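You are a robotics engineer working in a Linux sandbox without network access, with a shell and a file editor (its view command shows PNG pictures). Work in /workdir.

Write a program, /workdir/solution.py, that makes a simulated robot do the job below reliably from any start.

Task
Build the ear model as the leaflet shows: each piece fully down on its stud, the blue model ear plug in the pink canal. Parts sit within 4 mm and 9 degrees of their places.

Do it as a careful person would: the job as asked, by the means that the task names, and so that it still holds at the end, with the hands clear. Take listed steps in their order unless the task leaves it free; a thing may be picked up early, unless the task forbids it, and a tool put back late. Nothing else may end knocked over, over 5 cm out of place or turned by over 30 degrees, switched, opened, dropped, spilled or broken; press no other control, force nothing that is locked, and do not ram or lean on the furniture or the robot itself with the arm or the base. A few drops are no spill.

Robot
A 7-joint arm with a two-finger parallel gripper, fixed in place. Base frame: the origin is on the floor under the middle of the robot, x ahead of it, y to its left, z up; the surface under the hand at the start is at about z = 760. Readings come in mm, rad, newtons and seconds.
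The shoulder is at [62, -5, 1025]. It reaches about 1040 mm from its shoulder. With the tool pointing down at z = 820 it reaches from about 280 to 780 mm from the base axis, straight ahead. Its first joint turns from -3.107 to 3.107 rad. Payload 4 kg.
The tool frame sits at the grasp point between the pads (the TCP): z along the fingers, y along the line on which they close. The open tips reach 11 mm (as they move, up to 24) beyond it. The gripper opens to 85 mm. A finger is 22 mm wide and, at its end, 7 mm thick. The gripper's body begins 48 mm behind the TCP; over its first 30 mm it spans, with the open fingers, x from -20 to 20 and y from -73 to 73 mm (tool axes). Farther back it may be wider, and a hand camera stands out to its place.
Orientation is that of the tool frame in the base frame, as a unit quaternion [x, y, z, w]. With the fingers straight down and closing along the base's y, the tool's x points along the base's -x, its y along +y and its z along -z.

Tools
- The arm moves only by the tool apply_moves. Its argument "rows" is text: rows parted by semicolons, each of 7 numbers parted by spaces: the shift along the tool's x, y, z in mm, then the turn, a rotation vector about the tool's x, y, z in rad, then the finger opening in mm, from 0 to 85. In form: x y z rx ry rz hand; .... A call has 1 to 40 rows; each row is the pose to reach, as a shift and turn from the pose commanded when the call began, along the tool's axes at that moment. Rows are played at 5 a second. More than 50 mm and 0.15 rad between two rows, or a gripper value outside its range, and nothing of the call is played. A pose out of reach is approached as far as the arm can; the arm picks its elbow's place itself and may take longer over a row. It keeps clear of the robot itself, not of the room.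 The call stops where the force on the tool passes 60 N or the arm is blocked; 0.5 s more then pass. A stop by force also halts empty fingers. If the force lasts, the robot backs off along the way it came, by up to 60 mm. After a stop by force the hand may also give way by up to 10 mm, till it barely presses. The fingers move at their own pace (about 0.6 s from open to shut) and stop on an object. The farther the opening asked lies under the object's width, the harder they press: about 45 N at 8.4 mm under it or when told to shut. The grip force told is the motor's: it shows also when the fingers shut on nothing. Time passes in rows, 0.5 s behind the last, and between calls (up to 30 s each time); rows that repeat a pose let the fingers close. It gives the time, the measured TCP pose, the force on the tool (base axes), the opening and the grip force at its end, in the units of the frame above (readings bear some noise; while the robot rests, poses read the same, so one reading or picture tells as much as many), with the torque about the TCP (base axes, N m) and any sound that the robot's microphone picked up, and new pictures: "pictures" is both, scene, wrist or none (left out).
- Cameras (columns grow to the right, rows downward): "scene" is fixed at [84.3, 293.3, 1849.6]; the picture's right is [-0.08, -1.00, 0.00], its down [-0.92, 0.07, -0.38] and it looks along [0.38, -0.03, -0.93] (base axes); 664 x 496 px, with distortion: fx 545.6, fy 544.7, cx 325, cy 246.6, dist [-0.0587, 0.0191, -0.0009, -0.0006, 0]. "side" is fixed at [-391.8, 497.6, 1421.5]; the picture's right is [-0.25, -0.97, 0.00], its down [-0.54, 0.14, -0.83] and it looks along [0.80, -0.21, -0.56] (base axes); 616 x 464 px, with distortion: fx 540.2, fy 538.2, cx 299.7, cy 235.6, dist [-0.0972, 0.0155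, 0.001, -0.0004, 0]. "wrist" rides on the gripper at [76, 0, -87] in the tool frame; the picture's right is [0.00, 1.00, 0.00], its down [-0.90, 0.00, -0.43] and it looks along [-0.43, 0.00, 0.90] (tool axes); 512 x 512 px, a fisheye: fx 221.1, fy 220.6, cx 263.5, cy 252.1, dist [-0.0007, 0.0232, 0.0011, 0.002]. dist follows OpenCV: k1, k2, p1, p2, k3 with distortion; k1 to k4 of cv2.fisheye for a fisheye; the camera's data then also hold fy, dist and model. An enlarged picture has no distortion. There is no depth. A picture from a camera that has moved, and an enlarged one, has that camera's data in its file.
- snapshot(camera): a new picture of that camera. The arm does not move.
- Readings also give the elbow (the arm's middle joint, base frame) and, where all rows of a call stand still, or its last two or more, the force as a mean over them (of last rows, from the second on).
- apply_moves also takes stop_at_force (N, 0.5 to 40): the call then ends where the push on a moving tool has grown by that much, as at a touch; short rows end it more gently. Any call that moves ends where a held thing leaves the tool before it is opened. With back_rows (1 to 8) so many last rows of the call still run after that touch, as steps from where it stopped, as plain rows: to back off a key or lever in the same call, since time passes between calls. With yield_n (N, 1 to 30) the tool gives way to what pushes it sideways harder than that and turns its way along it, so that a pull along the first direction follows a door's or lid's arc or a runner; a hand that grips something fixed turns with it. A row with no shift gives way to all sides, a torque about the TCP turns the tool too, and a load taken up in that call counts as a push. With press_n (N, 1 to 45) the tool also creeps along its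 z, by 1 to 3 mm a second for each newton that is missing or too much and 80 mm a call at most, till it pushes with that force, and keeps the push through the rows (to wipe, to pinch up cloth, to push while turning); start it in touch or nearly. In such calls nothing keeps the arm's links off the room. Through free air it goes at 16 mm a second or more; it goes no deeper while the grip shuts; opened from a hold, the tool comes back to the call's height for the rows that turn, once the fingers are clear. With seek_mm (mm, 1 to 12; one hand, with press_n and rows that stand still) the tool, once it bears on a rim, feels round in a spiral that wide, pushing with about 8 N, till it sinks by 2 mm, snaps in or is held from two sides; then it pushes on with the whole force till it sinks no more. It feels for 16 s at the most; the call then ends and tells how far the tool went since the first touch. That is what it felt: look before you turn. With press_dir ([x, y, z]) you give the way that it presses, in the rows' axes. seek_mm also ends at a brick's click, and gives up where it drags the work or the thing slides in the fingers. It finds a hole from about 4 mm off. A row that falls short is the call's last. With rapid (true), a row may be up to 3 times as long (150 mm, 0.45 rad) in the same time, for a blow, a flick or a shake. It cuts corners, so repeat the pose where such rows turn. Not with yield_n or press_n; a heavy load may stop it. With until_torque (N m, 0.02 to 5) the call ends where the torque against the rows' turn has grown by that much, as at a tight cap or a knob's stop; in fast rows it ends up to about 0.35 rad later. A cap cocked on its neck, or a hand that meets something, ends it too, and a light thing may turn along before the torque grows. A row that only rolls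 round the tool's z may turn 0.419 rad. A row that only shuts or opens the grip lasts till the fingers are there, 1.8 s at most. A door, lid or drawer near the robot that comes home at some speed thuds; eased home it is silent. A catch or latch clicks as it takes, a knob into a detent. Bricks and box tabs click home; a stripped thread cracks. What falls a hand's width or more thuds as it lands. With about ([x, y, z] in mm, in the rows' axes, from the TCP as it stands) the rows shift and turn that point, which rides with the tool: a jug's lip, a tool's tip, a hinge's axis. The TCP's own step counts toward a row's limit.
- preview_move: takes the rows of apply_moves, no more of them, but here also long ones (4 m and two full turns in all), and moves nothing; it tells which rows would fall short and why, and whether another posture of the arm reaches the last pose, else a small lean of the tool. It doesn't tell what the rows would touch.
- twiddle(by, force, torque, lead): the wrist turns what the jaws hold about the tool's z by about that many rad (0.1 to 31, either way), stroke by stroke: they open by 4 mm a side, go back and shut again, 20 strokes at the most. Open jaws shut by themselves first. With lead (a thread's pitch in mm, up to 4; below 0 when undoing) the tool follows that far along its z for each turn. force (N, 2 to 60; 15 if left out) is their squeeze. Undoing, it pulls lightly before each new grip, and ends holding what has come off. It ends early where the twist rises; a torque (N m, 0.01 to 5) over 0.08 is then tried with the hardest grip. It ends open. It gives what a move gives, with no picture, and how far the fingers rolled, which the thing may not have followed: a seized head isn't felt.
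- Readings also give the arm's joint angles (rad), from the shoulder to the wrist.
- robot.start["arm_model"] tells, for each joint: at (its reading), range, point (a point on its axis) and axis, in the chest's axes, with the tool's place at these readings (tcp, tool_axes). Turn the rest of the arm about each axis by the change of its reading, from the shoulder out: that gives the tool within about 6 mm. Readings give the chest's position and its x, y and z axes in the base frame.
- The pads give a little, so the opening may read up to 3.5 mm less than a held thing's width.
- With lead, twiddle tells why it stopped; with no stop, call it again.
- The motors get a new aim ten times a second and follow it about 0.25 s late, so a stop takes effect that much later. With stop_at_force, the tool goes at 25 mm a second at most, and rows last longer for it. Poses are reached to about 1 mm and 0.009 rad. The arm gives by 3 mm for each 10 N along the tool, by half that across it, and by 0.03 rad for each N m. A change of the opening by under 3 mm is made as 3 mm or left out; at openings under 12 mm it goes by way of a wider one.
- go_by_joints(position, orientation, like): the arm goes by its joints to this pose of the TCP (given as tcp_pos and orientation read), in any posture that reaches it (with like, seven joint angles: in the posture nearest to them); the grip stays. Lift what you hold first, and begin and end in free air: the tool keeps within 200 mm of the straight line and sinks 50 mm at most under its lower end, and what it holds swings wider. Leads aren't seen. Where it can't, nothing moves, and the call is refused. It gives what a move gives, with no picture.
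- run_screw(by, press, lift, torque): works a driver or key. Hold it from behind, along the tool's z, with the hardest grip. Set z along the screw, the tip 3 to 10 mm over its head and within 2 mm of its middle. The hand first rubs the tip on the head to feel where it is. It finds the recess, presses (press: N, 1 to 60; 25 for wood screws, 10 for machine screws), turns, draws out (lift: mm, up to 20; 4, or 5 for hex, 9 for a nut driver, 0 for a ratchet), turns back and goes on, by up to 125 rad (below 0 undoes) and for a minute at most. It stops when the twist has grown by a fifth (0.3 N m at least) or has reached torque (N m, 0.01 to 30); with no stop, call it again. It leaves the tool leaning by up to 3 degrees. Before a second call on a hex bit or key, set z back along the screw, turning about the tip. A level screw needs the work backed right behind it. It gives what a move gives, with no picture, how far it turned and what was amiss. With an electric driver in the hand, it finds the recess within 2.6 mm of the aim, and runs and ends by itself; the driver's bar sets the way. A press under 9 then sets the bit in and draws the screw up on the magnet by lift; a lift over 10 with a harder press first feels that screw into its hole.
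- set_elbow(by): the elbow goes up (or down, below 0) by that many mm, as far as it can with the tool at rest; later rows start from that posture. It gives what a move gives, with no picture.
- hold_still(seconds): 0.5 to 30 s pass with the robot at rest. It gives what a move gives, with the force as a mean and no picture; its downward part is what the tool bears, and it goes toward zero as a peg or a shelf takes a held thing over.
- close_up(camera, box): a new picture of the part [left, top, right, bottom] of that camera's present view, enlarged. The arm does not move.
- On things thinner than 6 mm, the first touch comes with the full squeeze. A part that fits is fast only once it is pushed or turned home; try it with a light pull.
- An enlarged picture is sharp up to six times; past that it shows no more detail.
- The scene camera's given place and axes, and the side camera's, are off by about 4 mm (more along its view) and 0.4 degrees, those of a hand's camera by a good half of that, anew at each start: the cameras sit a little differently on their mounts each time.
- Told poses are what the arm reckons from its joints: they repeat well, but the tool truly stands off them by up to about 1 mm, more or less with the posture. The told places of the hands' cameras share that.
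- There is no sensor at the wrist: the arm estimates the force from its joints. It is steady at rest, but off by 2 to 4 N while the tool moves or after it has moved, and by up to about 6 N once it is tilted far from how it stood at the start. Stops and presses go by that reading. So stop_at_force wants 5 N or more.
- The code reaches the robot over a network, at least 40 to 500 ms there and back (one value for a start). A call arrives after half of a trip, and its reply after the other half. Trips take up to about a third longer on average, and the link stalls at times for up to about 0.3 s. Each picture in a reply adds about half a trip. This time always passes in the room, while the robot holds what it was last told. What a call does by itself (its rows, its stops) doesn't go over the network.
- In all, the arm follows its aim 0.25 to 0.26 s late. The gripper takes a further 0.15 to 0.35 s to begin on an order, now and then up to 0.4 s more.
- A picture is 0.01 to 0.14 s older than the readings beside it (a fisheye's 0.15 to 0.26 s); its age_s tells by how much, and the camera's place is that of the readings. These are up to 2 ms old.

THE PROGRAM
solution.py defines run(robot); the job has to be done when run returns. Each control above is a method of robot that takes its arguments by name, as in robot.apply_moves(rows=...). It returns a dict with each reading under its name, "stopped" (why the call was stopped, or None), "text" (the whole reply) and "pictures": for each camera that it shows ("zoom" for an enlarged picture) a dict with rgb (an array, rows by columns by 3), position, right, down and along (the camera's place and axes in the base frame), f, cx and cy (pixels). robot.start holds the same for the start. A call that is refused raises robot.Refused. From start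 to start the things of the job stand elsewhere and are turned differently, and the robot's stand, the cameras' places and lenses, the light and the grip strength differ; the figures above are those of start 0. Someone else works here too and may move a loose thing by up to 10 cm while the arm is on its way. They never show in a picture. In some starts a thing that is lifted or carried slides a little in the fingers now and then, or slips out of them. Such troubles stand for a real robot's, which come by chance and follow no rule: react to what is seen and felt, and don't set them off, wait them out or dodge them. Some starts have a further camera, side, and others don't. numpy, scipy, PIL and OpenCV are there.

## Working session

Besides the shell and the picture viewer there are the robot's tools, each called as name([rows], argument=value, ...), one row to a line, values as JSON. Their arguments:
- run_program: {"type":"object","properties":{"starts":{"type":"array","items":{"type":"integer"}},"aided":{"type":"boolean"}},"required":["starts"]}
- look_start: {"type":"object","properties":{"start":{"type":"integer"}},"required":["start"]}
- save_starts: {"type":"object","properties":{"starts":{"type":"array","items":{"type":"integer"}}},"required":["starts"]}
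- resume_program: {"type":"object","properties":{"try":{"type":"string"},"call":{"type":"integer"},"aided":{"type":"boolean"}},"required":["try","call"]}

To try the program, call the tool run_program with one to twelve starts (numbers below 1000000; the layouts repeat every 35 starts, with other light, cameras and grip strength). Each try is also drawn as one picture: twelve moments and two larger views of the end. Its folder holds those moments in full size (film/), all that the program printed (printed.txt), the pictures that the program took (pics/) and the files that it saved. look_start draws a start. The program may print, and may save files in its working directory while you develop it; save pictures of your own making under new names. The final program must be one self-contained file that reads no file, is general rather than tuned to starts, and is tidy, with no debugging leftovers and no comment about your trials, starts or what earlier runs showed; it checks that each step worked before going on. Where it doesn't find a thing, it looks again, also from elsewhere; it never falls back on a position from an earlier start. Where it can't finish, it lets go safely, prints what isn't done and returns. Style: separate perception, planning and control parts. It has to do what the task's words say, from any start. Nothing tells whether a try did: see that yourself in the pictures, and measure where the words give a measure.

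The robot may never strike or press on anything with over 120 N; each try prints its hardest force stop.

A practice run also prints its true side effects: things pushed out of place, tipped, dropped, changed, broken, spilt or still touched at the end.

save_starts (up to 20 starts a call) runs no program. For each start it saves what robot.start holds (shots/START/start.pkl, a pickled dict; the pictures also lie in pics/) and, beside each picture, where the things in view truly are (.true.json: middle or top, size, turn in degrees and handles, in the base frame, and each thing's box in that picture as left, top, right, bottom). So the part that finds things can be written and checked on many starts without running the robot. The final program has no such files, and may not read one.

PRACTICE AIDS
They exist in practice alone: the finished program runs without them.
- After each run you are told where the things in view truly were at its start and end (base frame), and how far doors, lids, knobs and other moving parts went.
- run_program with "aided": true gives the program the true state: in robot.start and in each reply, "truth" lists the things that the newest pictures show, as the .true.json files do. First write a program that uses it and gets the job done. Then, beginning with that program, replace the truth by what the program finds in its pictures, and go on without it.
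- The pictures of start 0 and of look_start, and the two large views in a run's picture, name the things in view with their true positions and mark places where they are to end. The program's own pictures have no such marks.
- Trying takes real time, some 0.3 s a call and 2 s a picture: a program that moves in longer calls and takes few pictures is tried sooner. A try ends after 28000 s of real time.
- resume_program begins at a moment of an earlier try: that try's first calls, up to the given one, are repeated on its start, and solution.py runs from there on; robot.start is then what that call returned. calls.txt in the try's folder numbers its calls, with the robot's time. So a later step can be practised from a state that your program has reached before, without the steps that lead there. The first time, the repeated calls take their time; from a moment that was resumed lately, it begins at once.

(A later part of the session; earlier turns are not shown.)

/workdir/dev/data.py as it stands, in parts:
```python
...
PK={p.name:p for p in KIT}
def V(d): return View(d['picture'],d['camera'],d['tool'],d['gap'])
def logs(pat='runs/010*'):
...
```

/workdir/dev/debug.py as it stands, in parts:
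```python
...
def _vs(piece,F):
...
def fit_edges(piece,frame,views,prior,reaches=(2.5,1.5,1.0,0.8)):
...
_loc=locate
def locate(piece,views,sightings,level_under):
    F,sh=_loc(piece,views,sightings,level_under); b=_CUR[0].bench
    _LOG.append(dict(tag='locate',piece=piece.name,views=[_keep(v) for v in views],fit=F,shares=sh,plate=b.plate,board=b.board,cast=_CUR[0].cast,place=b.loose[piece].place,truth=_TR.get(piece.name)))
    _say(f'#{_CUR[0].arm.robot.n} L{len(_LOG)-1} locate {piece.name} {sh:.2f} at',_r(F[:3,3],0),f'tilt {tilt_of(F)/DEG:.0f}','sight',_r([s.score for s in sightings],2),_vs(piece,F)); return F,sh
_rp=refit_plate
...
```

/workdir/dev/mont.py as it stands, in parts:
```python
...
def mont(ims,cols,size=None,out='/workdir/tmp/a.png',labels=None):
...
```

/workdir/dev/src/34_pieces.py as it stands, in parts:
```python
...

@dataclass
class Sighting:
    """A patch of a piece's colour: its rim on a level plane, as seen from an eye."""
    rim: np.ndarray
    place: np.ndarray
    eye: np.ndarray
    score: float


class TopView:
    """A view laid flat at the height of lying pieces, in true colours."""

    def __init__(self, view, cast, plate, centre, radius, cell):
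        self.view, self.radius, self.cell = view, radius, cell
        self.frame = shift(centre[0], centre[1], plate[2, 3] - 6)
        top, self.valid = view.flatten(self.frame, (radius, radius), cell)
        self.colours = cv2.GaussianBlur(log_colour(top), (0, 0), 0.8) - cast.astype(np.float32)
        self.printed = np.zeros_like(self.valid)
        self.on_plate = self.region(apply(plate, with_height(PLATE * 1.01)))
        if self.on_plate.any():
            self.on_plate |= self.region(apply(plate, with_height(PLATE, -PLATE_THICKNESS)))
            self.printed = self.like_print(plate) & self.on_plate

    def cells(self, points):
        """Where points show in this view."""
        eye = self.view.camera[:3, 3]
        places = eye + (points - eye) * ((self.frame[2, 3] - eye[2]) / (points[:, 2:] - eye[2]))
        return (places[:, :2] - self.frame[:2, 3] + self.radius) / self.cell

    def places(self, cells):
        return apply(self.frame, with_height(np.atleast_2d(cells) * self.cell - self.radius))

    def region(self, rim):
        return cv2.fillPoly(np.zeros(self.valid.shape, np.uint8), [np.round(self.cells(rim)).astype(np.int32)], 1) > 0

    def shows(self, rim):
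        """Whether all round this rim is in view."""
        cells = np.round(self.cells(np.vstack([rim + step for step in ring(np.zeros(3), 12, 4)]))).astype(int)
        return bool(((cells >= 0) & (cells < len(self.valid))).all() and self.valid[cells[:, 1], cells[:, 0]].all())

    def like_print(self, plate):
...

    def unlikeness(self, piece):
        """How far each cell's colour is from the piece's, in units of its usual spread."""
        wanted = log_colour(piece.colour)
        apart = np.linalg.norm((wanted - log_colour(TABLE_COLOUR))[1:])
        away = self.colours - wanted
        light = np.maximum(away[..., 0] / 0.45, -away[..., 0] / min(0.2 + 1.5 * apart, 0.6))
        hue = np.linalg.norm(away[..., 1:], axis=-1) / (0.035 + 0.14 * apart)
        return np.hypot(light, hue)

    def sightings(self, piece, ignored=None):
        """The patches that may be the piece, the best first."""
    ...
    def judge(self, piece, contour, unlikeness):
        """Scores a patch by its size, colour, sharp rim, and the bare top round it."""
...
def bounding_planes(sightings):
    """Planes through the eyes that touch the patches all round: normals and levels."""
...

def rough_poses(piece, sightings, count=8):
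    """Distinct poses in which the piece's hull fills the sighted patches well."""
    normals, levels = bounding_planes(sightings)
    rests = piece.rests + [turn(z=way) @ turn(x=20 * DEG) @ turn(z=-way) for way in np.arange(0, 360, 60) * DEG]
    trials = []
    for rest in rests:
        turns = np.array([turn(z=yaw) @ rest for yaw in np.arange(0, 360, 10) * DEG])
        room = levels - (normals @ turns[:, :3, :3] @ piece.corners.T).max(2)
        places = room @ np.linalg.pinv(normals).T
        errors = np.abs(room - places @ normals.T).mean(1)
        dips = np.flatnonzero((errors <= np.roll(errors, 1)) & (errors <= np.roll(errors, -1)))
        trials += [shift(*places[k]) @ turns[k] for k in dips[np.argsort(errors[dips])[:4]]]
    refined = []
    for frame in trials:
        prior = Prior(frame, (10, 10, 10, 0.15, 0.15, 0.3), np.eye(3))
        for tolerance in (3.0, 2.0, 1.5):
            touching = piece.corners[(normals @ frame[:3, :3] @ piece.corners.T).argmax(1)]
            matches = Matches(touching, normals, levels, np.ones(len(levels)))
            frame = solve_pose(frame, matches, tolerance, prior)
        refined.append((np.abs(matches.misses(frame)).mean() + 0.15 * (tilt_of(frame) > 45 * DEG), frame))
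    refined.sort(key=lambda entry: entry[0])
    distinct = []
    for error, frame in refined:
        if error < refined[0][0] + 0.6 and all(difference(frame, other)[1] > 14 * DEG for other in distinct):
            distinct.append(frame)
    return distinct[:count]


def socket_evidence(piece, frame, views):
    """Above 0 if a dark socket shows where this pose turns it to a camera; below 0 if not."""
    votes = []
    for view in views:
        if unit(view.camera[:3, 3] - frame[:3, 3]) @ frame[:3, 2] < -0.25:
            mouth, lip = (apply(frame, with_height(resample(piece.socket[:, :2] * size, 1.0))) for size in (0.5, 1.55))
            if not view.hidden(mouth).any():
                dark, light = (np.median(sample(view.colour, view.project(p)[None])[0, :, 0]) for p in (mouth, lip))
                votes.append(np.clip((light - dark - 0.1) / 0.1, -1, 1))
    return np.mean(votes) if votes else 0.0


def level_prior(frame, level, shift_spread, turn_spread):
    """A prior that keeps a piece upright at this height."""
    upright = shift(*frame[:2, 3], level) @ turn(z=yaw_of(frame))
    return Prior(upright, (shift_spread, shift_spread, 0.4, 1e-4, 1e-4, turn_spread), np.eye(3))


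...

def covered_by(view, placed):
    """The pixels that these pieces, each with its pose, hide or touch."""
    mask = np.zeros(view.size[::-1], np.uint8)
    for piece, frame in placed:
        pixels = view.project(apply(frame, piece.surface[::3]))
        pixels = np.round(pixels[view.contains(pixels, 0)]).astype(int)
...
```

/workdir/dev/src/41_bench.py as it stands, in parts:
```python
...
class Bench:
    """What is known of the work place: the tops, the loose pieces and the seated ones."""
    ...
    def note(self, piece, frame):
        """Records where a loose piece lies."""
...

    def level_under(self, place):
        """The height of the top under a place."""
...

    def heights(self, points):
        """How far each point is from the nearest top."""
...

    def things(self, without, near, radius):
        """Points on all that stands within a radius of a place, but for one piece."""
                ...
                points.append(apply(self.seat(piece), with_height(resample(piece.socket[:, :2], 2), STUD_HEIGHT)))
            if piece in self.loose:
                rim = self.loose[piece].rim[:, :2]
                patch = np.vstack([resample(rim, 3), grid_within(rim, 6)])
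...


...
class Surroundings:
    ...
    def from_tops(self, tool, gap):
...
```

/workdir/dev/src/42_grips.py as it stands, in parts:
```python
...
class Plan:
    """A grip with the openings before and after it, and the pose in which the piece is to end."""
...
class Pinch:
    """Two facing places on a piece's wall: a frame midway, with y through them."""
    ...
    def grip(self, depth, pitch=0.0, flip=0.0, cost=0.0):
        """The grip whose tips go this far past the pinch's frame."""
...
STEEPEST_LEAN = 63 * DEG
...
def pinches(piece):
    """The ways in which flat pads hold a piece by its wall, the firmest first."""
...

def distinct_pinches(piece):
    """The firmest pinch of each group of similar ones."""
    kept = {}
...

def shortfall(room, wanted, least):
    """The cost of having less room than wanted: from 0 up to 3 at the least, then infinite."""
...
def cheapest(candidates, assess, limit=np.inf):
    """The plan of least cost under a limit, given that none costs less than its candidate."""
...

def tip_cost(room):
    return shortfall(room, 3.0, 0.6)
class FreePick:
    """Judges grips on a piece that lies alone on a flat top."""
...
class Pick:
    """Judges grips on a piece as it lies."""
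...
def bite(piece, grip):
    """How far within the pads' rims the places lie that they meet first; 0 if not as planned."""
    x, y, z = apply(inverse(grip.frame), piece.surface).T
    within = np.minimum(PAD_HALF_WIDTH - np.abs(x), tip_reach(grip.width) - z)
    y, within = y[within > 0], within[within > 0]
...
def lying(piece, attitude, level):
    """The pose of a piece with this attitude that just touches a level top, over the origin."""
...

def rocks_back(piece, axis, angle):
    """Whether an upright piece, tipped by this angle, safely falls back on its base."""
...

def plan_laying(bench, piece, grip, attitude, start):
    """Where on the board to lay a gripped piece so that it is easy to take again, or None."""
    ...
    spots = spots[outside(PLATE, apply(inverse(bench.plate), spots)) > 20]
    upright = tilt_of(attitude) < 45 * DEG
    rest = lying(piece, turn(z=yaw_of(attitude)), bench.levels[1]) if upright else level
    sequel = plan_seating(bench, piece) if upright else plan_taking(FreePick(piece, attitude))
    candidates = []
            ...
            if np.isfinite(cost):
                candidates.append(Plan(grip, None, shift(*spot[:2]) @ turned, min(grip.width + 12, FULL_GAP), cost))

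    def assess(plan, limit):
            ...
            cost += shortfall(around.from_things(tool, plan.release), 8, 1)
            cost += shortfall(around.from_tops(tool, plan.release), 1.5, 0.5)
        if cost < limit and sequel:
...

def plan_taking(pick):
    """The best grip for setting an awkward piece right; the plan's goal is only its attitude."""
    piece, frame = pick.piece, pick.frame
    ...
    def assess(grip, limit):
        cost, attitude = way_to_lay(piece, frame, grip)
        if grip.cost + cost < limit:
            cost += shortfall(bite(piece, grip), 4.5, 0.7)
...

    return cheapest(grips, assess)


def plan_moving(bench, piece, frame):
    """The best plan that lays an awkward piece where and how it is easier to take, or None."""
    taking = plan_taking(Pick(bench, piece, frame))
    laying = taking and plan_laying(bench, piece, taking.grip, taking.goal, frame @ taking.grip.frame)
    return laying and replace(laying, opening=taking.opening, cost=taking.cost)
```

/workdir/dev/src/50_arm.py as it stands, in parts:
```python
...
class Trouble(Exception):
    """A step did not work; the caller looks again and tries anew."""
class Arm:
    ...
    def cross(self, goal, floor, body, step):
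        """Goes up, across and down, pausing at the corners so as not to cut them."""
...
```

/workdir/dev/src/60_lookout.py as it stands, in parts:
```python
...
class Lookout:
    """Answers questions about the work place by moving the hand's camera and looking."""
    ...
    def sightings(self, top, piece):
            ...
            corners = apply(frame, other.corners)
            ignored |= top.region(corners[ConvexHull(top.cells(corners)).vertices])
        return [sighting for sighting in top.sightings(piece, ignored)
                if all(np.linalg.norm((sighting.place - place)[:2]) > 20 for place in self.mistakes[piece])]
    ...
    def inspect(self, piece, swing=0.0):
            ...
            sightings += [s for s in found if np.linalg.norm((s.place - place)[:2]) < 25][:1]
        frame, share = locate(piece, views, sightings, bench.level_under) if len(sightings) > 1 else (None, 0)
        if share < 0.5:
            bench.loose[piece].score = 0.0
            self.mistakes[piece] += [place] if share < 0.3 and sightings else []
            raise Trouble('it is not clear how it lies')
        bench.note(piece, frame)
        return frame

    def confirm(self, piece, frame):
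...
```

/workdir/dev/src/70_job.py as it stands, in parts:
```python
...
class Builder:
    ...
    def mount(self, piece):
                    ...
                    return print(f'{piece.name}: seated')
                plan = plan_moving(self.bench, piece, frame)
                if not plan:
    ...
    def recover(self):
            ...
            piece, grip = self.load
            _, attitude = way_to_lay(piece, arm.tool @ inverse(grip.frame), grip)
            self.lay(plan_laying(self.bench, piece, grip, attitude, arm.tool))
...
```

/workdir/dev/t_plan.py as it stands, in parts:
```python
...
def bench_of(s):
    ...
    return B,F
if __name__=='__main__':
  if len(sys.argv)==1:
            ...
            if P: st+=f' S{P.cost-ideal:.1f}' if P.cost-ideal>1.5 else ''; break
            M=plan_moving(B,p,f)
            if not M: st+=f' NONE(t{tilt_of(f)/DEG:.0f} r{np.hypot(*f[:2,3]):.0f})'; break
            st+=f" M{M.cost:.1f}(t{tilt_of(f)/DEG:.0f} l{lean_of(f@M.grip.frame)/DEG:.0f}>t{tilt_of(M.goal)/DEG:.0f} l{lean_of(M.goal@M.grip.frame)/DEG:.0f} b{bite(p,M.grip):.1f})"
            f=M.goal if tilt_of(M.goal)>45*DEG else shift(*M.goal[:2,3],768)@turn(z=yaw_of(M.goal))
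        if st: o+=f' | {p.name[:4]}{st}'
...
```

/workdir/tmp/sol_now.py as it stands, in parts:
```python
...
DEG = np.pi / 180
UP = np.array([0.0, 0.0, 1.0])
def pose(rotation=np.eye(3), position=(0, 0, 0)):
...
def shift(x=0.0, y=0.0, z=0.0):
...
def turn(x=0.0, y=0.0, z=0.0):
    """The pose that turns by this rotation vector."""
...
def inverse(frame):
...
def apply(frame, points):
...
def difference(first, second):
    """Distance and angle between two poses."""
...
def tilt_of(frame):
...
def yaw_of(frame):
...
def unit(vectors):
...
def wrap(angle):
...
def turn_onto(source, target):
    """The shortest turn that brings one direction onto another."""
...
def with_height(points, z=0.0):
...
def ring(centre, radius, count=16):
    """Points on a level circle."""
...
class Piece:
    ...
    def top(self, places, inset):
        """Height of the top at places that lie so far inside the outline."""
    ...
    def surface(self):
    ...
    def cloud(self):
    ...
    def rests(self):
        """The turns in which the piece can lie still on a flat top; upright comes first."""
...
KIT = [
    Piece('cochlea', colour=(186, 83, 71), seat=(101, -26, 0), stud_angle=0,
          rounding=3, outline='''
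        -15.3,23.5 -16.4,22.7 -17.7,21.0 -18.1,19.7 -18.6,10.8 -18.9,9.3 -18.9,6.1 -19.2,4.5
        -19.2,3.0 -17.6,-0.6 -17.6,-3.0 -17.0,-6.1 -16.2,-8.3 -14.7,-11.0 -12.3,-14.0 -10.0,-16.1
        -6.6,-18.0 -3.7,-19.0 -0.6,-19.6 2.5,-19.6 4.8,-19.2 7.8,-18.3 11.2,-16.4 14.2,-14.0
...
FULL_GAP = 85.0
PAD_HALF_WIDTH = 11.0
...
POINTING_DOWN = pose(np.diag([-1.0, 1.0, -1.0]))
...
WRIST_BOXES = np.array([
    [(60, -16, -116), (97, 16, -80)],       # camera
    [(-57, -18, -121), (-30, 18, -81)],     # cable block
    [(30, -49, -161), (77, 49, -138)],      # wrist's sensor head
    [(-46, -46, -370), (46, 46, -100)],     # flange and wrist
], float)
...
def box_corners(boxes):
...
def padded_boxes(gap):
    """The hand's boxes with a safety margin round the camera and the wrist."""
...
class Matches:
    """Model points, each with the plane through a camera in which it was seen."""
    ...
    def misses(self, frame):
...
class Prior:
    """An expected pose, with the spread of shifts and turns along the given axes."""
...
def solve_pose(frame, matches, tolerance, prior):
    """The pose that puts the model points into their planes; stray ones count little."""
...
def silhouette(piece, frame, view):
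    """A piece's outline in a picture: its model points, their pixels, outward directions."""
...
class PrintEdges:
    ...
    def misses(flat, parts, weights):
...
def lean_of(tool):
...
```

View /workdir/runs/013_start9/film.png

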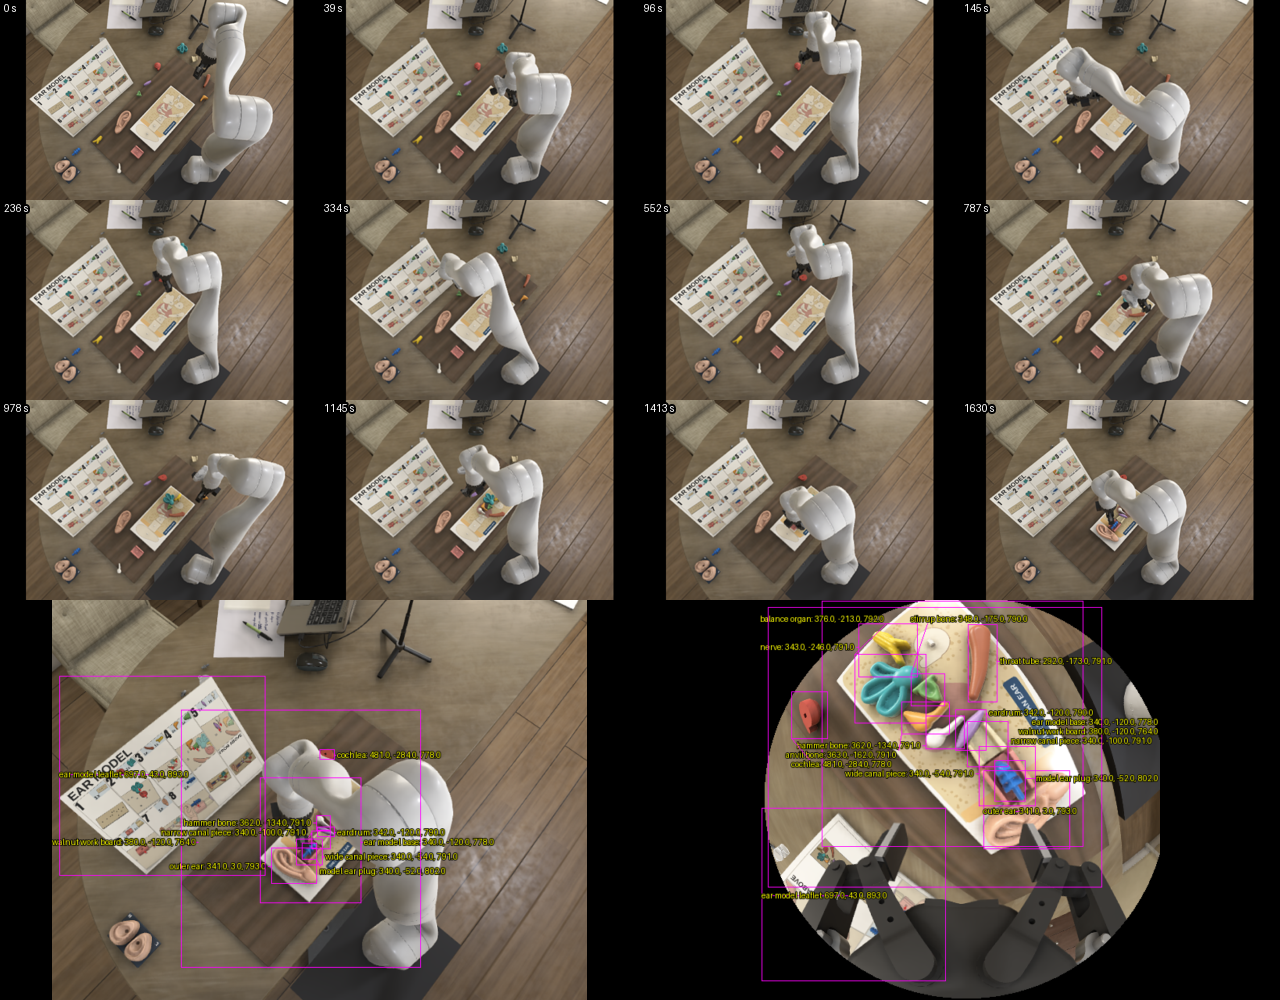

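```bash
cd /workdir && python - <<'EOF'
p='/workdir/dev/src/42_grips.py'; s=open(p).read()
a=s.index('def rocks_back'); b=s.index('def plan_laying')
s=s[:a]+'''@cache
def tipping_angles(piece, heading):
    """How far an upright piece may tip either way about a level axis and still fall back."""
    arms = apply(turn(z=-heading), piece.corners - piece.middle)
    angles = np.arange(0, 90, 2) * DEG
    limits = []
    for side in (-1, 1):
        heights = -(np.outer(np.sin(side * angles), arms[:, 1]) + np.outer(np.cos(angles), arms[:, 2])).min(1)
        limits.append(side * angles[np.argmax(np.r_[np.diff(heights) < 0, True])])
    return limits


def way_to_lay(piece, tilt, grip):
    """The best attitude in which to let go of a gripped piece on a flat top: cost and turn.

    It is to fall back on its base; if it came upside down, its side will do for now.
    """
    closing = grip.frame[:3, 1]
    low, high = tipping_angles(piece, round(np.arctan2(closing[1], closing[0]), 2))
    ways = [(abs(angle) / (10 * DEG) + shortfall(min(angle - low, high - angle), 20 * DEG, 8 * DEG), angle)
            for angle in np.arange(-56, 57, 4) * DEG]
    if tilt > 110 * DEG:
        ways += [(9 + abs(angle - 84) / 12, side * angle * DEG) for angle in range(60, 93, 4) for side in (-1, 1)]
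    best = (np.inf, None)
    for price, angle in sorted(ways):
        if price >= best[0]:
            break
        attitude = turn(*closing * angle)
        lean = lean_of(attitude @ grip.frame)
        cost = price + (lean / (35 * DEG)) ** 2
        if lean < STEEPEST_LEAN and cost < best[0]:
            corners = apply(lying(piece, attitude, 0) @ grip.frame, box_corners(padded_boxes(grip.width)))[:, 2]
            cost += 2 * shortfall(corners.min(), 2.0, -4.0) + shortfall(corners[-8 * len(WRIST_BOXES):].min(), 3, 0)
            best = (cost, attitude) if cost < best[0] else best
    return best


'''+s[b:]
s=s.replace('''def plan_laying(bench, piece, grip, attitude, start):''','''def plan_laying(bench, piece, grip, attitude, start):''')
s=s.replace('''    upright = tilt_of(attitude) < 45 * DEG
    rest = lying(piece, turn(z=yaw_of(attitude)), bench.levels[1]) if upright else level
''','''    upright = tilt_of(attitude) < 58 * DEG
    rest = lying(piece, turn_onto(attitude[:3, 2], UP) @ attitude, bench.levels[1]) if upright else level
''')
s=s.replace("cost += shortfall(around.from_tops(tool, plan.release), 1.5, 0.5)","cost += shortfall(around.from_tops(shift(z=5) @ tool, plan.release), 1.5, 0.5)")
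s=s.replace('''def plan_taking(pick):
    """The best grip for setting an awkward piece right; the plan's goal is only its attitude."""''','''def plan_taking(pick, limit=22.0, righting=True):
    """The best grip for righting a piece, or for only shifting it; the goal is just an attitude."""''')
s=s.replace("        cost, attitude = way_to_lay(piece, frame, grip)\n","        cost, attitude = way_to_lay(piece, tilt_of(frame), grip) if righting else (0, pose(frame[:3, :3]))\n")
s=s.replace('''    return cheapest(grips, assess)


def plan_moving(bench, piece, frame):
    """The best plan that lays an awkward piece where and how it is easier to take, or None."""
    taking = plan_taking(Pick(bench, piece, frame))
''','''    return cheapest(grips, assess, limit)


def plan_moving(bench, piece, frame, moved):
    """The best plan that lays an awkward piece where and how it is easier to take, or None.

    A fallen piece that is hard to right where it lies is first shifted to a better place.
    """
    pick = Pick(bench, piece, frame)
    fallen = tilt_of(frame) > 58 * DEG
    ideal = plan_taking(FreePick(piece, pose(frame[:3, :3]))) if fallen and not moved else None
    taking = plan_taking(pick, ideal.cost + 4 if ideal else 30)
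    if fallen and not taking:
        taking = plan_taking(pick, 30, righting=False)
''')
open(p,'w').write(s)

p='/workdir/dev/src/41_bench.py'; s=open(p).read()
a=s.index('    def level_under'); b=s.index('    def heights')
s=s[:a]+'''    def level_under(self, points, inset=0.0):
        """The height of the top under each point, with the slabs taken so much smaller."""
        board, plate = ((np.abs(apply(inverse(frame), points)[..., :2]) < box[0, 1, :2] - inset).all(-1)
                        for frame, box in self.slabs)
        return self.levels[np.where(plate, 2, board)]

    def hovering(self, piece, frame):
        """How far a piece in this pose would be above what is to bear it."""
        corners = apply(frame, piece.corners)
        gap = (corners[:, 2] - self.level_under(corners, 2.5)).min()
        if gap > 2:
            things = self.things(piece, frame[:3, 3], piece.length, loose=False)
            if len(things):
                gap = min(gap, cKDTree(things).query(apply(frame, piece.cloud[::4]))[0].min())
        return gap

'''+s[b:]
s=s.replace("def things(self, without, near, radius):","def things(self, without, near, radius, loose=True):").replace("            if piece in self.loose:\n","            if loose and piece in self.loose:\n")
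open(p,'w').write(s)

p='/workdir/dev/src/34_pieces.py'; s=open(p).read()
a=s.index('def rough_poses'); b=s.index('def socket_evidence')
s=s[:a]+'''def even_directions(count):
    heights = 1 - (2 * np.arange(count) + 1) / count
    angles = np.arange(count) * np.pi * (3 - np.sqrt(5))
    return with_height(np.sqrt(1 - heights ** 2)[:, None] * np.column_stack([np.cos(angles), np.sin(angles)]), heights)


def rough_poses(piece, sightings, attitudes, bench, count):
    """Distinct poses, near these attitudes, in which the piece's hull fills the sighted patches."""
    normals, levels = bounding_planes(sightings)
    yaws = np.array([turn(z=yaw) for yaw in np.arange(0, 360, 10) * DEG])
    trials = []
    for attitude in attitudes:
        turns = yaws @ attitude
        room = levels - (normals @ turns[:, :3, :3] @ piece.corners.T).max(2)
        places = room @ np.linalg.pinv(normals).T
        errors = np.abs(room - places @ normals.T).mean(1)
        dips = np.flatnonzero((errors <= np.roll(errors, 1)) & (errors <= np.roll(errors, -1)))
        trials += [shift(*places[k]) @ turns[k] for k in dips[np.argsort(errors[dips])[:4]]]
    refined = []
    for frame in trials:
        prior = Prior(frame, (10, 10, 10, 0.15, 0.15, 0.3), np.eye(3))
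        for tolerance in (3.0, 2.0, 1.5):
            touching = piece.corners[(normals @ frame[:3, :3] @ piece.corners.T).argmax(1)]
            matches = Matches(touching, normals, levels, np.ones(len(levels)))
            frame = solve_pose(frame, matches, tolerance, prior)
        refined.append((np.abs(matches.misses(frame)).mean() + 0.15 * (tilt_of(frame) > 45 * DEG)
                        + 0.06 * max(0, abs(bench.hovering(piece, frame)) - 3), frame))
    refined.sort(key=lambda entry: entry[0])
    distinct = []
    for error, frame in refined:
        if error < refined[0][0] + 0.6 and all(difference(frame, other)[1] > 14 * DEG for other in distinct):
            distinct.append(frame)
    return distinct[:count]


'''+s[b:]
a=s.index('def level_prior'); b=s.index('def covered_by')
s=s[:a]+'''@dataclass
class Fit:
    """A pose of a piece, the share of its outline that fits, and its merit among rivals."""
    frame: np.ndarray
    share: float
    merit: float


def fit_free(piece, rough, views, bench):
    frame, shares = fit_edges(piece, rough, views, Prior(rough, (3, 3, 3, 0.1, 0.1, 0.1), np.eye(3)))
    return Fit(frame, shares.mean(), shares.mean() + 0.08 * socket_evidence(piece, frame, views)
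               + 0.04 * (tilt_of(frame) < 45 * DEG) - 0.02 * np.clip(abs(bench.hovering(piece, frame)) - 2.5, 0, 8))


def fit_upright(piece, rough, views, bench):
    """Fits a piece as standing on its base on the top under it."""
    middle, upright = apply(rough, piece.middle), turn(z=yaw_of(rough))
    frame = shift(*(middle - apply(upright, piece.middle))[:2], bench.level_under(middle)) @ upright
    frame, shares = fit_edges(piece, frame, views, Prior(frame, (3, 3, 0.4, 1e-4, 1e-4, 0.1), np.eye(3)))
    return Fit(frame, shares.mean(), shares.mean() + 0.09)


def locate(piece, views, sightings, bench):
    """The best fit of a loose piece to close views: in its likely attitudes, else in any."""
    tipped = [turn(*20 * DEG * way) for way in ring(np.zeros(3), 1.0, 6)]
    fits = []
    for attitudes, count in ((piece.rests + tipped, 8), ([turn_onto(down, -UP) for down in even_directions(70)], 24)):
        free = [fit_free(piece, rough, views, bench) for rough in rough_poses(piece, sightings, attitudes, bench, count)]
        free.sort(key=lambda fit: -fit.merit)
        fits += free + [fit_upright(piece, fit.frame, views, bench) for fit in free[:3] if tilt_of(fit.frame) < 20 * DEG]
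        best = max(fits, key=lambda fit: fit.merit)
        if best.merit > (0.8 if tilt_of(best.frame) < 1 * DEG else 0.92):
            break
    gap = bench.hovering(piece, best.frame)
    if tilt_of(best.frame) > 1 * DEG and abs(gap) < 3.5:
        frame = shift(z=-gap) @ best.frame
        best.frame, _ = fit_edges(piece, frame, views, Prior(frame, (2, 2, 0.1, 0.02, 0.02, 0.05), np.eye(3)), (1.2, 0.8))
    return best


'''+s[b:]
open(p,'w').write(s)

p='/workdir/dev/src/60_lookout.py'; s=open(p).read()
s=s.replace('''        frame, share = locate(piece, views, sightings, bench.level_under) if len(sightings) > 1 else (None, 0)
        if share < 0.5:
            bench.loose[piece].score = 0.0
            self.mistakes[piece] += [place] if share < 0.3 and sightings else []
            raise Trouble('it is not clear how it lies')
        bench.note(piece, frame)
        return frame
''','''        fit = locate(piece, views, sightings, bench) if len(sightings) > 1 else Fit(None, 0, 0)
        if fit.merit < 0.55:
            bench.loose[piece].score = 0.0
            self.mistakes[piece] += [place] if fit.share < 0.35 and sightings else []
            raise Trouble('it is not clear how it lies')
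        bench.note(piece, fit.frame)
        return fit.frame
''')
s=s.replace('''            ignored |= top.region(corners[ConvexHull(top.cells(corners)).vertices])
''','''            region = top.region(corners[ConvexHull(top.cells(corners)).vertices])
            ignored |= region & (top.unlikeness(other) < top.unlikeness(piece))
''')
open(p,'w').write(s)
p='/workdir/dev/src/34_pieces.py'; s=open(p).read()
s=s.replace('''    def unlikeness(self, piece):
        """How far each cell's colour is from the piece's, in units of its usual spread."""
''','''    def unlikeness(self, piece):
        """How far each cell's colour is from the piece's, in units of its usual spread."""
        if piece in self.known:
            return self.known[piece]
''').replace('''        return np.hypot(light, hue)
''','''        return self.known.setdefault(piece, np.hypot(light, hue))
''').replace("        self.printed = np.zeros_like(self.valid)\n","        self.known = {}\n        self.printed = np.zeros_like(self.valid)\n")
open(p,'w').write(s)
p='/workdir/dev/src/70_job.py'; s=open(p).read()
s=s.replace("plan_moving(self.bench, piece, frame)","plan_moving(self.bench, piece, frame, moved)").replace("way_to_lay(piece, arm.tool @ inverse(grip.frame), grip)","way_to_lay(piece, np.pi, grip)")
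open(p,'w').write(s)
p='/workdir/dev/debug.py'; s=open(p).read()
s=s.replace("def locate(piece,views,sightings,level_under):\n    F,sh=_loc(piece,views,sightings,level_under);","def locate(piece,views,sightings,bench):\n    R=_loc(piece,views,sightings,bench); F,sh=R.frame,R.share;").replace("_vs(piece,F)); return F,sh","_vs(piece,F)); return R").replace("cast=_CUR[0].cast,","cast=_CUR[0].cast,seated=[p.name for p in b.seated],")
open(p,'w').write(s)
p='/workdir/dev/t_plan.py'; s=open(p).read()
s=s.replace("plan_moving(B,p,f)","plan_moving(B,p,f,k>0)").replace("f=M.goal if tilt_of(M.goal)>45*DEG else shift(*M.goal[:2,3],768)@turn(z=yaw_of(M.goal))","f=settled(p,M.goal)")
s=s.replace("if __name__","""def settled(p,G):
    at=shift(*apply(G,p.middle)[:2]); R=pose(G[:3,:3])
    if tilt_of(G)<58*DEG: return at@lying(p,turn_onto(R[:3,2],UP)@R,768)
    down=-R[2,:3]; r=min(p.rests[1:],key=lambda r:-(-r[2,:3])@down+(abs(tilt_of(r)-tilt_of(G))>32*DEG)*9)
    return at@lying(p,turn_onto(R[:3,:3]@-r[2,:3],-UP)@R,768)
if __name__""")
open(p,'w').write(s)
EOF
cat > dev/t_loc2.py <<'EOF'
import sys; sys.path.insert(0,'/workdir/dev')
from data import *
def VV(d): v=V(d); v.screens=d.get('screens',[]); return v
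def relocate(e):
    p=PK[e['piece']]; B=Bench(e['plate']); B.board=e['board']; B.seated=[PK[n] for n in e.get('seated',[])]; views=[VV(d) for d in e['views']]; Sg=[]
    lo=Lookout.__new__(Lookout); lo.bench=B; lo.mistakes={q:[] for q in KIT}
    for v in views: Sg+=[s for s in lo.sightings(TopView(v,e['cast'],B.plate,e['place'],p.radius+35,.6),p) if np.linalg.norm((s.place-e['place'])[:2])<25][:1]
    return p,views,Sg,B
def overlay(p,F,v):
    im=v.rgb[...,::-1].copy()
    if F is None: return im
    px=silhouette(p,F,v)[1]
    for q in px: cv2.circle(im,tuple(np.round(q).astype(int)),1,(0,255,0),-1)
    c=(px.min(0)+px.max(0))/2; h=np.ptp(px,axis=0).max()/2+25; x0,y0=(c-h).clip(0).astype(int); x1,y1=(c+h).astype(int); return im[y0:y1,x0:x1]
if __name__=='__main__':
  ims=[]; lab=[]
  for n,L in logs(sys.argv[1]):
    for i,e in enumerate(L):
        if e['tag']!='locate' or not eval(sys.argv[2]): continue
        p,views,Sg,B=relocate(e); t0=time.time(); t=e['truth']
        if len(Sg)<2: print(n,i,p.name,'no sightings'); ims+=[overlay(p,None,v) for v in views]; lab+=[str(i)]*3; continue
        R=locate(p,views,Sg,B); F=R.frame; c=apply(F,(p.corners.min(0)+p.corners.max(0))/2)
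        print(f"{n} L{i} {p.name[:6]} sh {R.share:.2f} merit {R.merit:.2f} tilt {tilt_of(F)/DEG:.0f} {time.time()-t0:.1f}s",t and f"/{t['tilt']} d {np.round(c-t['centre'],1)} dyaw {wrap(np.arctan2(F[1,0],F[0,0])-t['yaw']*DEG)/DEG:.1f}")
        ims+=[overlay(p,F,v) for v in views]; lab+=[str(i)]*3
  if ims: mont(ims[:36],6,(200,200),labels=lab)
EOF
cat > dev/t_right.py <<'EOF'
import sys; sys.path.insert(0,'/workdir/dev')
from t_plan import *
B,F=bench_of(9); B.loose={}
for p in KIT[int(sys.argv[1])::2]:
  for r in p.rests[1:]:
    f=shift(*apply(B.board,[230,40,0])[:2])@turn(z=1.)@lying(p,r,768); st=f'{p.name[:6]} t{tilt_of(r)/DEG:.0f}:'; t=time.time()
    for k in range(4):
        M=plan_moving(B,p,f,k>0)
        if not M: st+=' NONE'; break
        st+=f" M{M.cost:.0f}(l{lean_of(f@M.grip.frame)/DEG:.0f}>t{tilt_of(M.goal)/DEG:.0f} l{lean_of(M.goal@M.grip.frame)/DEG:.0f} b{bite(p,M.grip):.1f})"; f=settled(p,M.goal)
        if tilt_of(f)<.1: break
    print(st,f'{time.time()-t:.0f}s',flush=True)
EOF
export OMP_NUM_THREADS=1; python dev/t_loc2.py 'runs/013*' 'i<20'
```

```text
013_start9 L1 cochle sh 0.93 merit 1.02 tilt 0 3.3s /0 d [-1.2 -0.5 -0. ] dyaw 0.4
013_start9 L4 cochle sh 0.92 merit 1.00 tilt 148 6.0s /149 d [-0.5 -0.3  2.2] dyaw 0.1
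013_start9 L6 cochle sh 0.90 merit 0.98 tilt 147 4.5s /149 d [-0.5  0.6  2.3] dyaw 0.7
013_start9 L8 cochle sh 0.96 merit 1.04 tilt 148 6.4s /149 d [-0.9  0.1  2.1] dyaw -0.0
013_start9 L10 cochle sh 0.93 merit 1.01 tilt 147 3.7s /149 d [-0.8  0.1  2.2] dyaw 0.6
013_start9 L12 cochle sh 0.93 merit 1.01 tilt 147 6.5s /149 d [-0.8  0.8  2.1] dyaw 0.4
013_start9 L14 cochle sh 0.92 merit 1.00 tilt 153 0.9s /155 d [-0.8  0.5  1.7] dyaw -0.9
013_start9 L16 cochle sh 0.93 merit 1.01 tilt 153 1.8s /155 d [-0.  -0.1  1.6] dyaw -1.0
013_start9 L18 cochle sh 0.94 merit 1.02 tilt 154 1.2s /155 d [ 0.  -0.4  1.7] dyaw -0.8
```

```bash
cd /workdir; export OMP_NUM_THREADS=1; (timeout 570 python dev/t_right.py 0 > tmp/p0.txt 2>&1 &) ; sleep 1; timeout 565 python dev/t_right.py 1 > tmp/p1.txt 2>&1; while pgrep -f t_right.py >/dev/null; do sleep 1; done; cat tmp/p0.txt tmp/p1.txt | cut -c1-200
```

```text
cochle t156: M11(l42>t52 l62 b8.4) 64s
cochle t90: M6(l24>t16 l50 b5.9) 11s
cochle t90: M5(l30>t16 l44 b8.9) 8s
cochle t90: M9(l21>t20 l52 b5.7) 11s
cochle t90: M5(l30>t16 l44 b8.5) 8s
throat t178: M17(l35>t92 l52 b9.6) NONE 60s
throat t162: M19(l29>t92 l58 b7.5) NONE 44s
throat t132: M28(l40>t92 l58 b2.8) NONE 11s
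throat t90: NONE 0s
throat t90: NONE 0s
stirru t177: M14(l27>t92 l58 b6.7) M13(l36>t28 l26 b0.9) 46s
stirru t90: M13(l3>t32 l58 b1.3) 3s
stirru t90: M12(l1>t32 l58 b1.1) 4s
stirru t90: M6(l30>t12 l48 b3.6) 8s
hammer t156: M14(l26>t84 l48 b3.9) M13(l36>t24 l30 b1.0) 32s
hammer t130: M13(l13>t84 l36 b4.0) M13(l30>t28 l32 b1.1) 16s
hammer t153: M14(l28>t84 l42 b4.2) M13(l8>t28 l62 b0.8) 32s
hammer t90: M13(l8>t28 l62 b0.8) 7s
hammer t90: M13(l42>t16 l32 b1.0) 4s
hammer t174: M16(l26>t92 l58 b9.9) M18(l41>t16 l38 b1.0) 44s
narrow t180: M15(l30>t92 l58 b7.7) M8(l30>t12 l48 b4.9) 73s
narrow t90: M8(l33>t12 l48 b9.5) 8s
narrow t90: M8(l30>t16 l44 b5.9) 10s
narrow t90: M8(l14>t32 l46 b8.8) 7s
narrow t90: M8(l24>t12 l54 b4.6) 7s
balanc t177: M15(l34>t92 l52 b7.6) M7(l36>t8 l46 b5.3) 154s
balanc t90: M7(l31>t8 l52 b8.0) 11s
balanc t90: M6(l30>t12 l48 b8.9) 9s
balanc t90: M9(l32>t12 l48 b4.8) 21s
balanc t90: M7(l31>t8 l52 b7.3) 11s
nerve t104: M9(l27>t28 l62 b7.9) 7s
nerve t126: M13(l12>t84 l30 b3.7) M12(l38>t16 l38 b2.0) 22s
nerve t124: M13(l34>t40 l56 b3.2) 13s
nerve t177: M15(l33>t92 l52 b5.2) M12(l38>t16 l38 b2.0) 53s
nerve t90: M12(l13>t40 l44 b2.2) 5s
nerve t90: M10(l30>t20 l40 b2.5) 7s
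anvil  t175: M15(l26>t92 l58 b7.0) M11(l42>t24 l24 b1.2) 45s
anvil  t121: M12(l10>t84 l30 b4.3) M11(l30>t24 l36 b1.6) 27s
anvil  t90: M11(l0>t32 l58 b1.5) 3s
anvil  t90: M11(l30>t24 l36 b1.6) 14s
anvil  t90: M11(l40>t12 l42 b4.4) 10s
anvil  t90: M13(l12>t32 l46 b1.9) 6s
eardru t169: M14(l37>t84 l48 b4.0) M8(l30>t24 l36 b2.6) 30s
eardru t173: M16(l29>t92 l52 b3.3) M9(l36>t20 l34 b2.3) 32s
eardru t90: M9(l30>t20 l40 b1.7) 2s
eardru t90: M8(l36>t20 l34 b2.3) 3s
```

```bash
cd /workdir && python - <<'EOF'
p='/workdir/dev/src/42_grips.py'; s=open(p).read()
a=s.index('def distinct_pinches'); b=s.index('def shortfall')
s=s[:a]+'''def face_pinch(piece):
    """The pinch between a piece's base and the crest of its top."""
    top = piece.surface[:, 2].max()
    crest = piece.surface[piece.surface[:, 2] > top - 0.5]
    x, y, _ = crest[np.linalg.norm(crest - piece.middle, axis=1).argmin()]
    return Pinch(shift(x, y, top / 2) @ turn(x=90 * DEG), 0, top, 4.0)


def distinct_pinches(piece):
    """The firmest pinch of each group of similar ones."""
    kept = {}
    for pinch in pinches(piece):
        kept.setdefault((round(yaw_of(pinch.frame) / (6 * DEG)), *np.round(pinch.frame[:2, 3] / 10)), pinch)
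    return [*kept.values(), face_pinch(piece)]


'''+s[b:]
a=s.index('def way_to_lay'); b=s.index('def plan_laying')
s=s[:a]+'''def ways_to_lay(piece, hand, upside_down):
    """Attitudes in which to let go of a piece held with a hand so turned in its frame; with costs.

    It is to fall back on its base; if it came upside down, its side will do for now.
    """
    axis = hand[:3, 1] if abs(hand[2, 1]) < 0.7 else hand[:3, 0]
    axis = unit(axis * (1, 1, 0))
    low, high = tipping_angles(piece, round(np.arctan2(axis[1], axis[0]), 2))
    ways = [(abs(angle) / (10 * DEG) + shortfall(min(angle - low, high - angle), 20 * DEG, 8 * DEG), angle)
            for angle in np.arange(-56, 57, 4) * DEG]
    if upside_down:
        ways += [(9 + abs(angle - 84) / 12, side * angle * DEG) for angle in range(60, 93, 4) for side in (-1, 1)]
    prices, angles = np.array(ways).T
    leans = np.arccos(np.clip(-hand[2, 2] * np.cos(angles) - np.cross(axis, hand[:3, 2])[2] * np.sin(angles), -1, 1))
    costs = np.where(leans < STEEPEST_LEAN, prices + lean_cost(leans), np.inf)
    return [(costs[k], turn(*axis * angles[k])) for k in np.argsort(costs)[:8] if np.isfinite(costs[k])]


def way_to_lay(piece, grip, ways):
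    """The best of these ways, given that the hand keeps off the top or the piece drops very little."""
    corners = apply(grip.frame, box_corners(padded_boxes(grip.width + 3)))
    best = (np.inf, None)
    for cost, attitude in ways:
        if cost < best[0]:
            heights = corners @ attitude[2, :3] - (piece.corners @ attitude[2, :3]).min()
            cost += 2 * shortfall(heights.min(), 2.0, -5.0) + shortfall(heights[-8 * len(WRIST_BOXES):].min(), 3, 0)
            best = (cost, attitude) if cost < best[0] else best
    return best


'''+s[b:]
a=s.index('def plan_taking'); b=s.index('def plan_moving')
s=s[:a]+'''@dataclass
class Approach:
    """A pinch with the hand pitched about it, and the ways in which it can lay the piece."""
    pinch: Pinch
    pitch: float
    ways: list
    cost: float


def plan_taking(pick, limit=26.0, righting=True):
    """The best grip for righting a piece, or for only shifting it; the goal is just an attitude."""
    piece, frame = pick.piece, pick.frame
    approaches = []
    for pinch, pitch in itertools.product(distinct_pinches(piece), np.arange(-180, 180, 6) * DEG):
        pitched = pinch.frame @ turn(y=pitch)
        lean, skew = tilt_of(frame @ pitched), np.arcsin(min(abs((frame @ pitched)[2, 1]), 1))
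        if lean < STEEPEST_LEAN and skew < 40 * DEG:
            ways = (ways_to_lay(piece, pitched @ POINTING_DOWN, tilt_of(frame) > 110 * DEG) if righting
                    else [(0, pose(frame[:3, :3]))])
            if ways:
                cost = pinch.cost + lean_cost(lean) + skew / (12 * DEG) + ways[0][0]
                approaches.append(Approach(pinch, pitch, ways, cost))

    def assess(approach, limit):
        pinch, ways = approach.pinch, approach.ways
        pitched = frame @ pinch.frame @ turn(y=approach.pitch)
        plans = []
        for offset in (0, -4, 4, -8, 8):
            tips = itertools.product((offset - PAD_HALF_WIDTH, offset + PAD_HALF_WIDTH),
                                     (-pinch.width / 2 - 9, pinch.width / 2 + 9), [0])
            deepest = min(5.5, (pick.heights(apply(pitched, list(tips))).min() - 1.1) / pitched[2, 2])
            for less, flip in itertools.product((0, 1, 2.5), (0, np.pi)):
                cost = approach.cost - ways[0][0] + abs(offset) / 8 + less / 4
                if deepest - less > -3 and cost + ways[0][0] < limit:
                    grip = replace(pinch, pad_offset=offset).grip(deepest - less, approach.pitch, flip)
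                    price, attitude = way_to_lay(piece, grip, ways)
                    plans.append(Plan(grip, None, attitude, None, cost + price))
        return cheapest(plans, complete, limit)

    def complete(plan, limit):
        cost = plan.cost + shortfall(bite(piece, plan.grip), 4.5, 0.7) * 1.5
        effort, opening = pick.judge(plan.grip, limit - cost) if cost < limit else (np.inf, None)
        return replace(plan, opening=opening, cost=cost + effort)

    return cheapest(approaches, assess, limit)


'''+s[b:]
s=s.replace('''def tip_cost(room):''','''def lean_cost(lean):
    return (lean / (35 * DEG)) ** 2


def tip_cost(room):''')
s=s.replace("    x, y, z = apply(inverse(grip.frame), piece.surface).T\n    within","    x, y, z = apply(inverse(grip.frame), piece.surface).T\n    within")
s=s.replace('''                candidates.append(Plan(grip, None, shift(*spot[:2]) @ turned, min(grip.width + 12, FULL_GAP), cost))''','''                candidates.append(Plan(grip, None, shift(*spot[:2]) @ turned, release, cost))''')
s=s.replace('''    upright = tilt_of(attitude) < 58 * DEG
''','''    release = min(grip.width + (12 if abs((attitude @ grip.frame)[2, 1]) < 0.3 else 5), FULL_GAP)
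    upright = tilt_of(attitude) < 58 * DEG
''').replace("around.from_tops(shift(z=5) @ tool, plan.release)","around.from_tops(shift(z=7) @ tool, plan.release)")
open(p,'w').write(s)
p='/workdir/dev/src/70_job.py'; s=open(p).read()
s=s.replace("way_to_lay(piece, np.pi, grip)","way_to_lay(piece, grip, ways_to_lay(piece, grip.frame, True))")
open(p,'w').write(s)
p='/workdir/dev/src/34_pieces.py'; s=open(p).read()
s=s.replace("(2, 2, 0.1, 0.02, 0.02, 0.05)","(2, 2, 0.4, 0.02, 0.02, 0.05)")
open(p,'w').write(s)
p='/workdir/dev/t_right.py'; s=open(p).read()
s=s.replace("b{bite(p,M.grip):.1f})\"","b{bite(p,M.grip):.1f}{' F' if abs(M.grip.frame[2,1])>.7 else ''})\"")
open(p,'w').write(s)
EOF
export OMP_NUM_THREADS=1; (timeout 570 python dev/t_right.py 0 > tmp/p0.txt 2>&1 &) ; sleep 1; timeout 565 python dev/t_right.py 1 > tmp/p1.txt 2>&1; while pgrep -f t_right.py >/dev/null; do sleep 1; done; cat tmp/p0.txt tmp/p1.txt | cut -c1-200 | awk '!(/t90: M[0-9]\(/ && !/NONE/ && !/ F/)'
```

```text
cochle t156: M11(l42>t52 l62 b8.4) 2s
throat t178: M17(l31>t92 l58 b8.7) M11(l13>t40 l50 b3.5 F) 4s
throat t162: M19(l29>t92 l58 b7.5) M13(l10>t40 l50 b5.6 F) 4s
throat t132: M28(l40>t92 l58 b2.8) M11(l16>t40 l50 b3.2 F) 3s
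throat t90: M10(l19>t32 l58 b3.9 F) 1s
throat t90: M11(l22>t36 l54 b3.5 F) 1s
stirru t177: M14(l27>t92 l58 b6.7) M12(l13>t44 l46 b7.0 F) 3s
stirru t90: M11(l25>t44 l46 b5.1 F) 2s
stirru t90: M12(l31>t44 l46 b4.2 F) 2s
hammer t156: M14(l26>t84 l48 b3.9) M12(l13>t44 l46 b5.1 F) 3s
hammer t130: M13(l13>t84 l36 b4.0) M12(l13>t44 l46 b5.1 F) 4s
hammer t153: M14(l28>t84 l42 b4.2) M12(l12>t40 l50 b6.4 F) 4s
hammer t90: M12(l12>t40 l50 b6.4 F) 2s
hammer t90: M12(l13>t44 l46 b5.1 F) 1s
hammer t174: M16(l26>t92 l58 b9.9) M11(l19>t40 l50 b4.6 F) 3s
narrow t180: M15(l30>t92 l58 b7.7) M8(l30>t12 l48 b4.9) 4s
outer  t180: M14(l42>t88 l50 b10.8) M10(l1>t36 l54 b5.5 F) 3s
outer  t94: M10(l5>t32 l58 b11.0 F) 1s
outer  t90: M10(l1>t36 l54 b5.5 F) 1s
balanc t177: M15(l34>t92 l52 b7.6) M7(l42>t0 l48 b5.6) 5s
nerve t104: M9(l27>t28 l62 b7.9) 2s
nerve t126: M13(l12>t84 l30 b3.7) M11(l20>t44 l46 b4.3 F) 7s
nerve t124: M13(l29>t44 l58 b4.2) 2s
nerve t177: M15(l33>t92 l52 b5.2) M12(l10>t44 l46 b6.8 F) 4s
nerve t90: M11(l16>t44 l46 b6.8 F) 2s
nerve t90: M11(l30>t20 l40 b2.5) 2s
anvil  t175: M15(l26>t92 l58 b7.0) M11(l16>t44 l46 b10.3 F) 4s
anvil  t121: M12(l10>t84 l30 b4.3) M11(l9>t44 l46 b7.2 F) 3s
anvil  t90: M11(l16>t44 l46 b10.3 F) 1s
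anvil  t90: M11(l9>t44 l46 b7.2 F) 2s
anvil  t90: M11(l26>t44 l46 b4.1 F) 2s
anvil  t90: M10(l11>t44 l46 b4.7 F) 1s
eardru t169: M14(l37>t84 l48 b4.0) M9(l30>t24 l36 b2.6) 3s
eardru t173: M16(l29>t92 l52 b3.9) M9(l36>t16 l38 b2.3) 3s
wide c t179: M14(l36>t92 l52 b10.4) M4(l42>t12 l36 b10.4) 4s
model  t179: M15(l29>t92 l58 b7.5) M8(l42>t16 l32 b4.0) 4s
model  t122: M11(l26>t36 l60 b3.5) 2s
```

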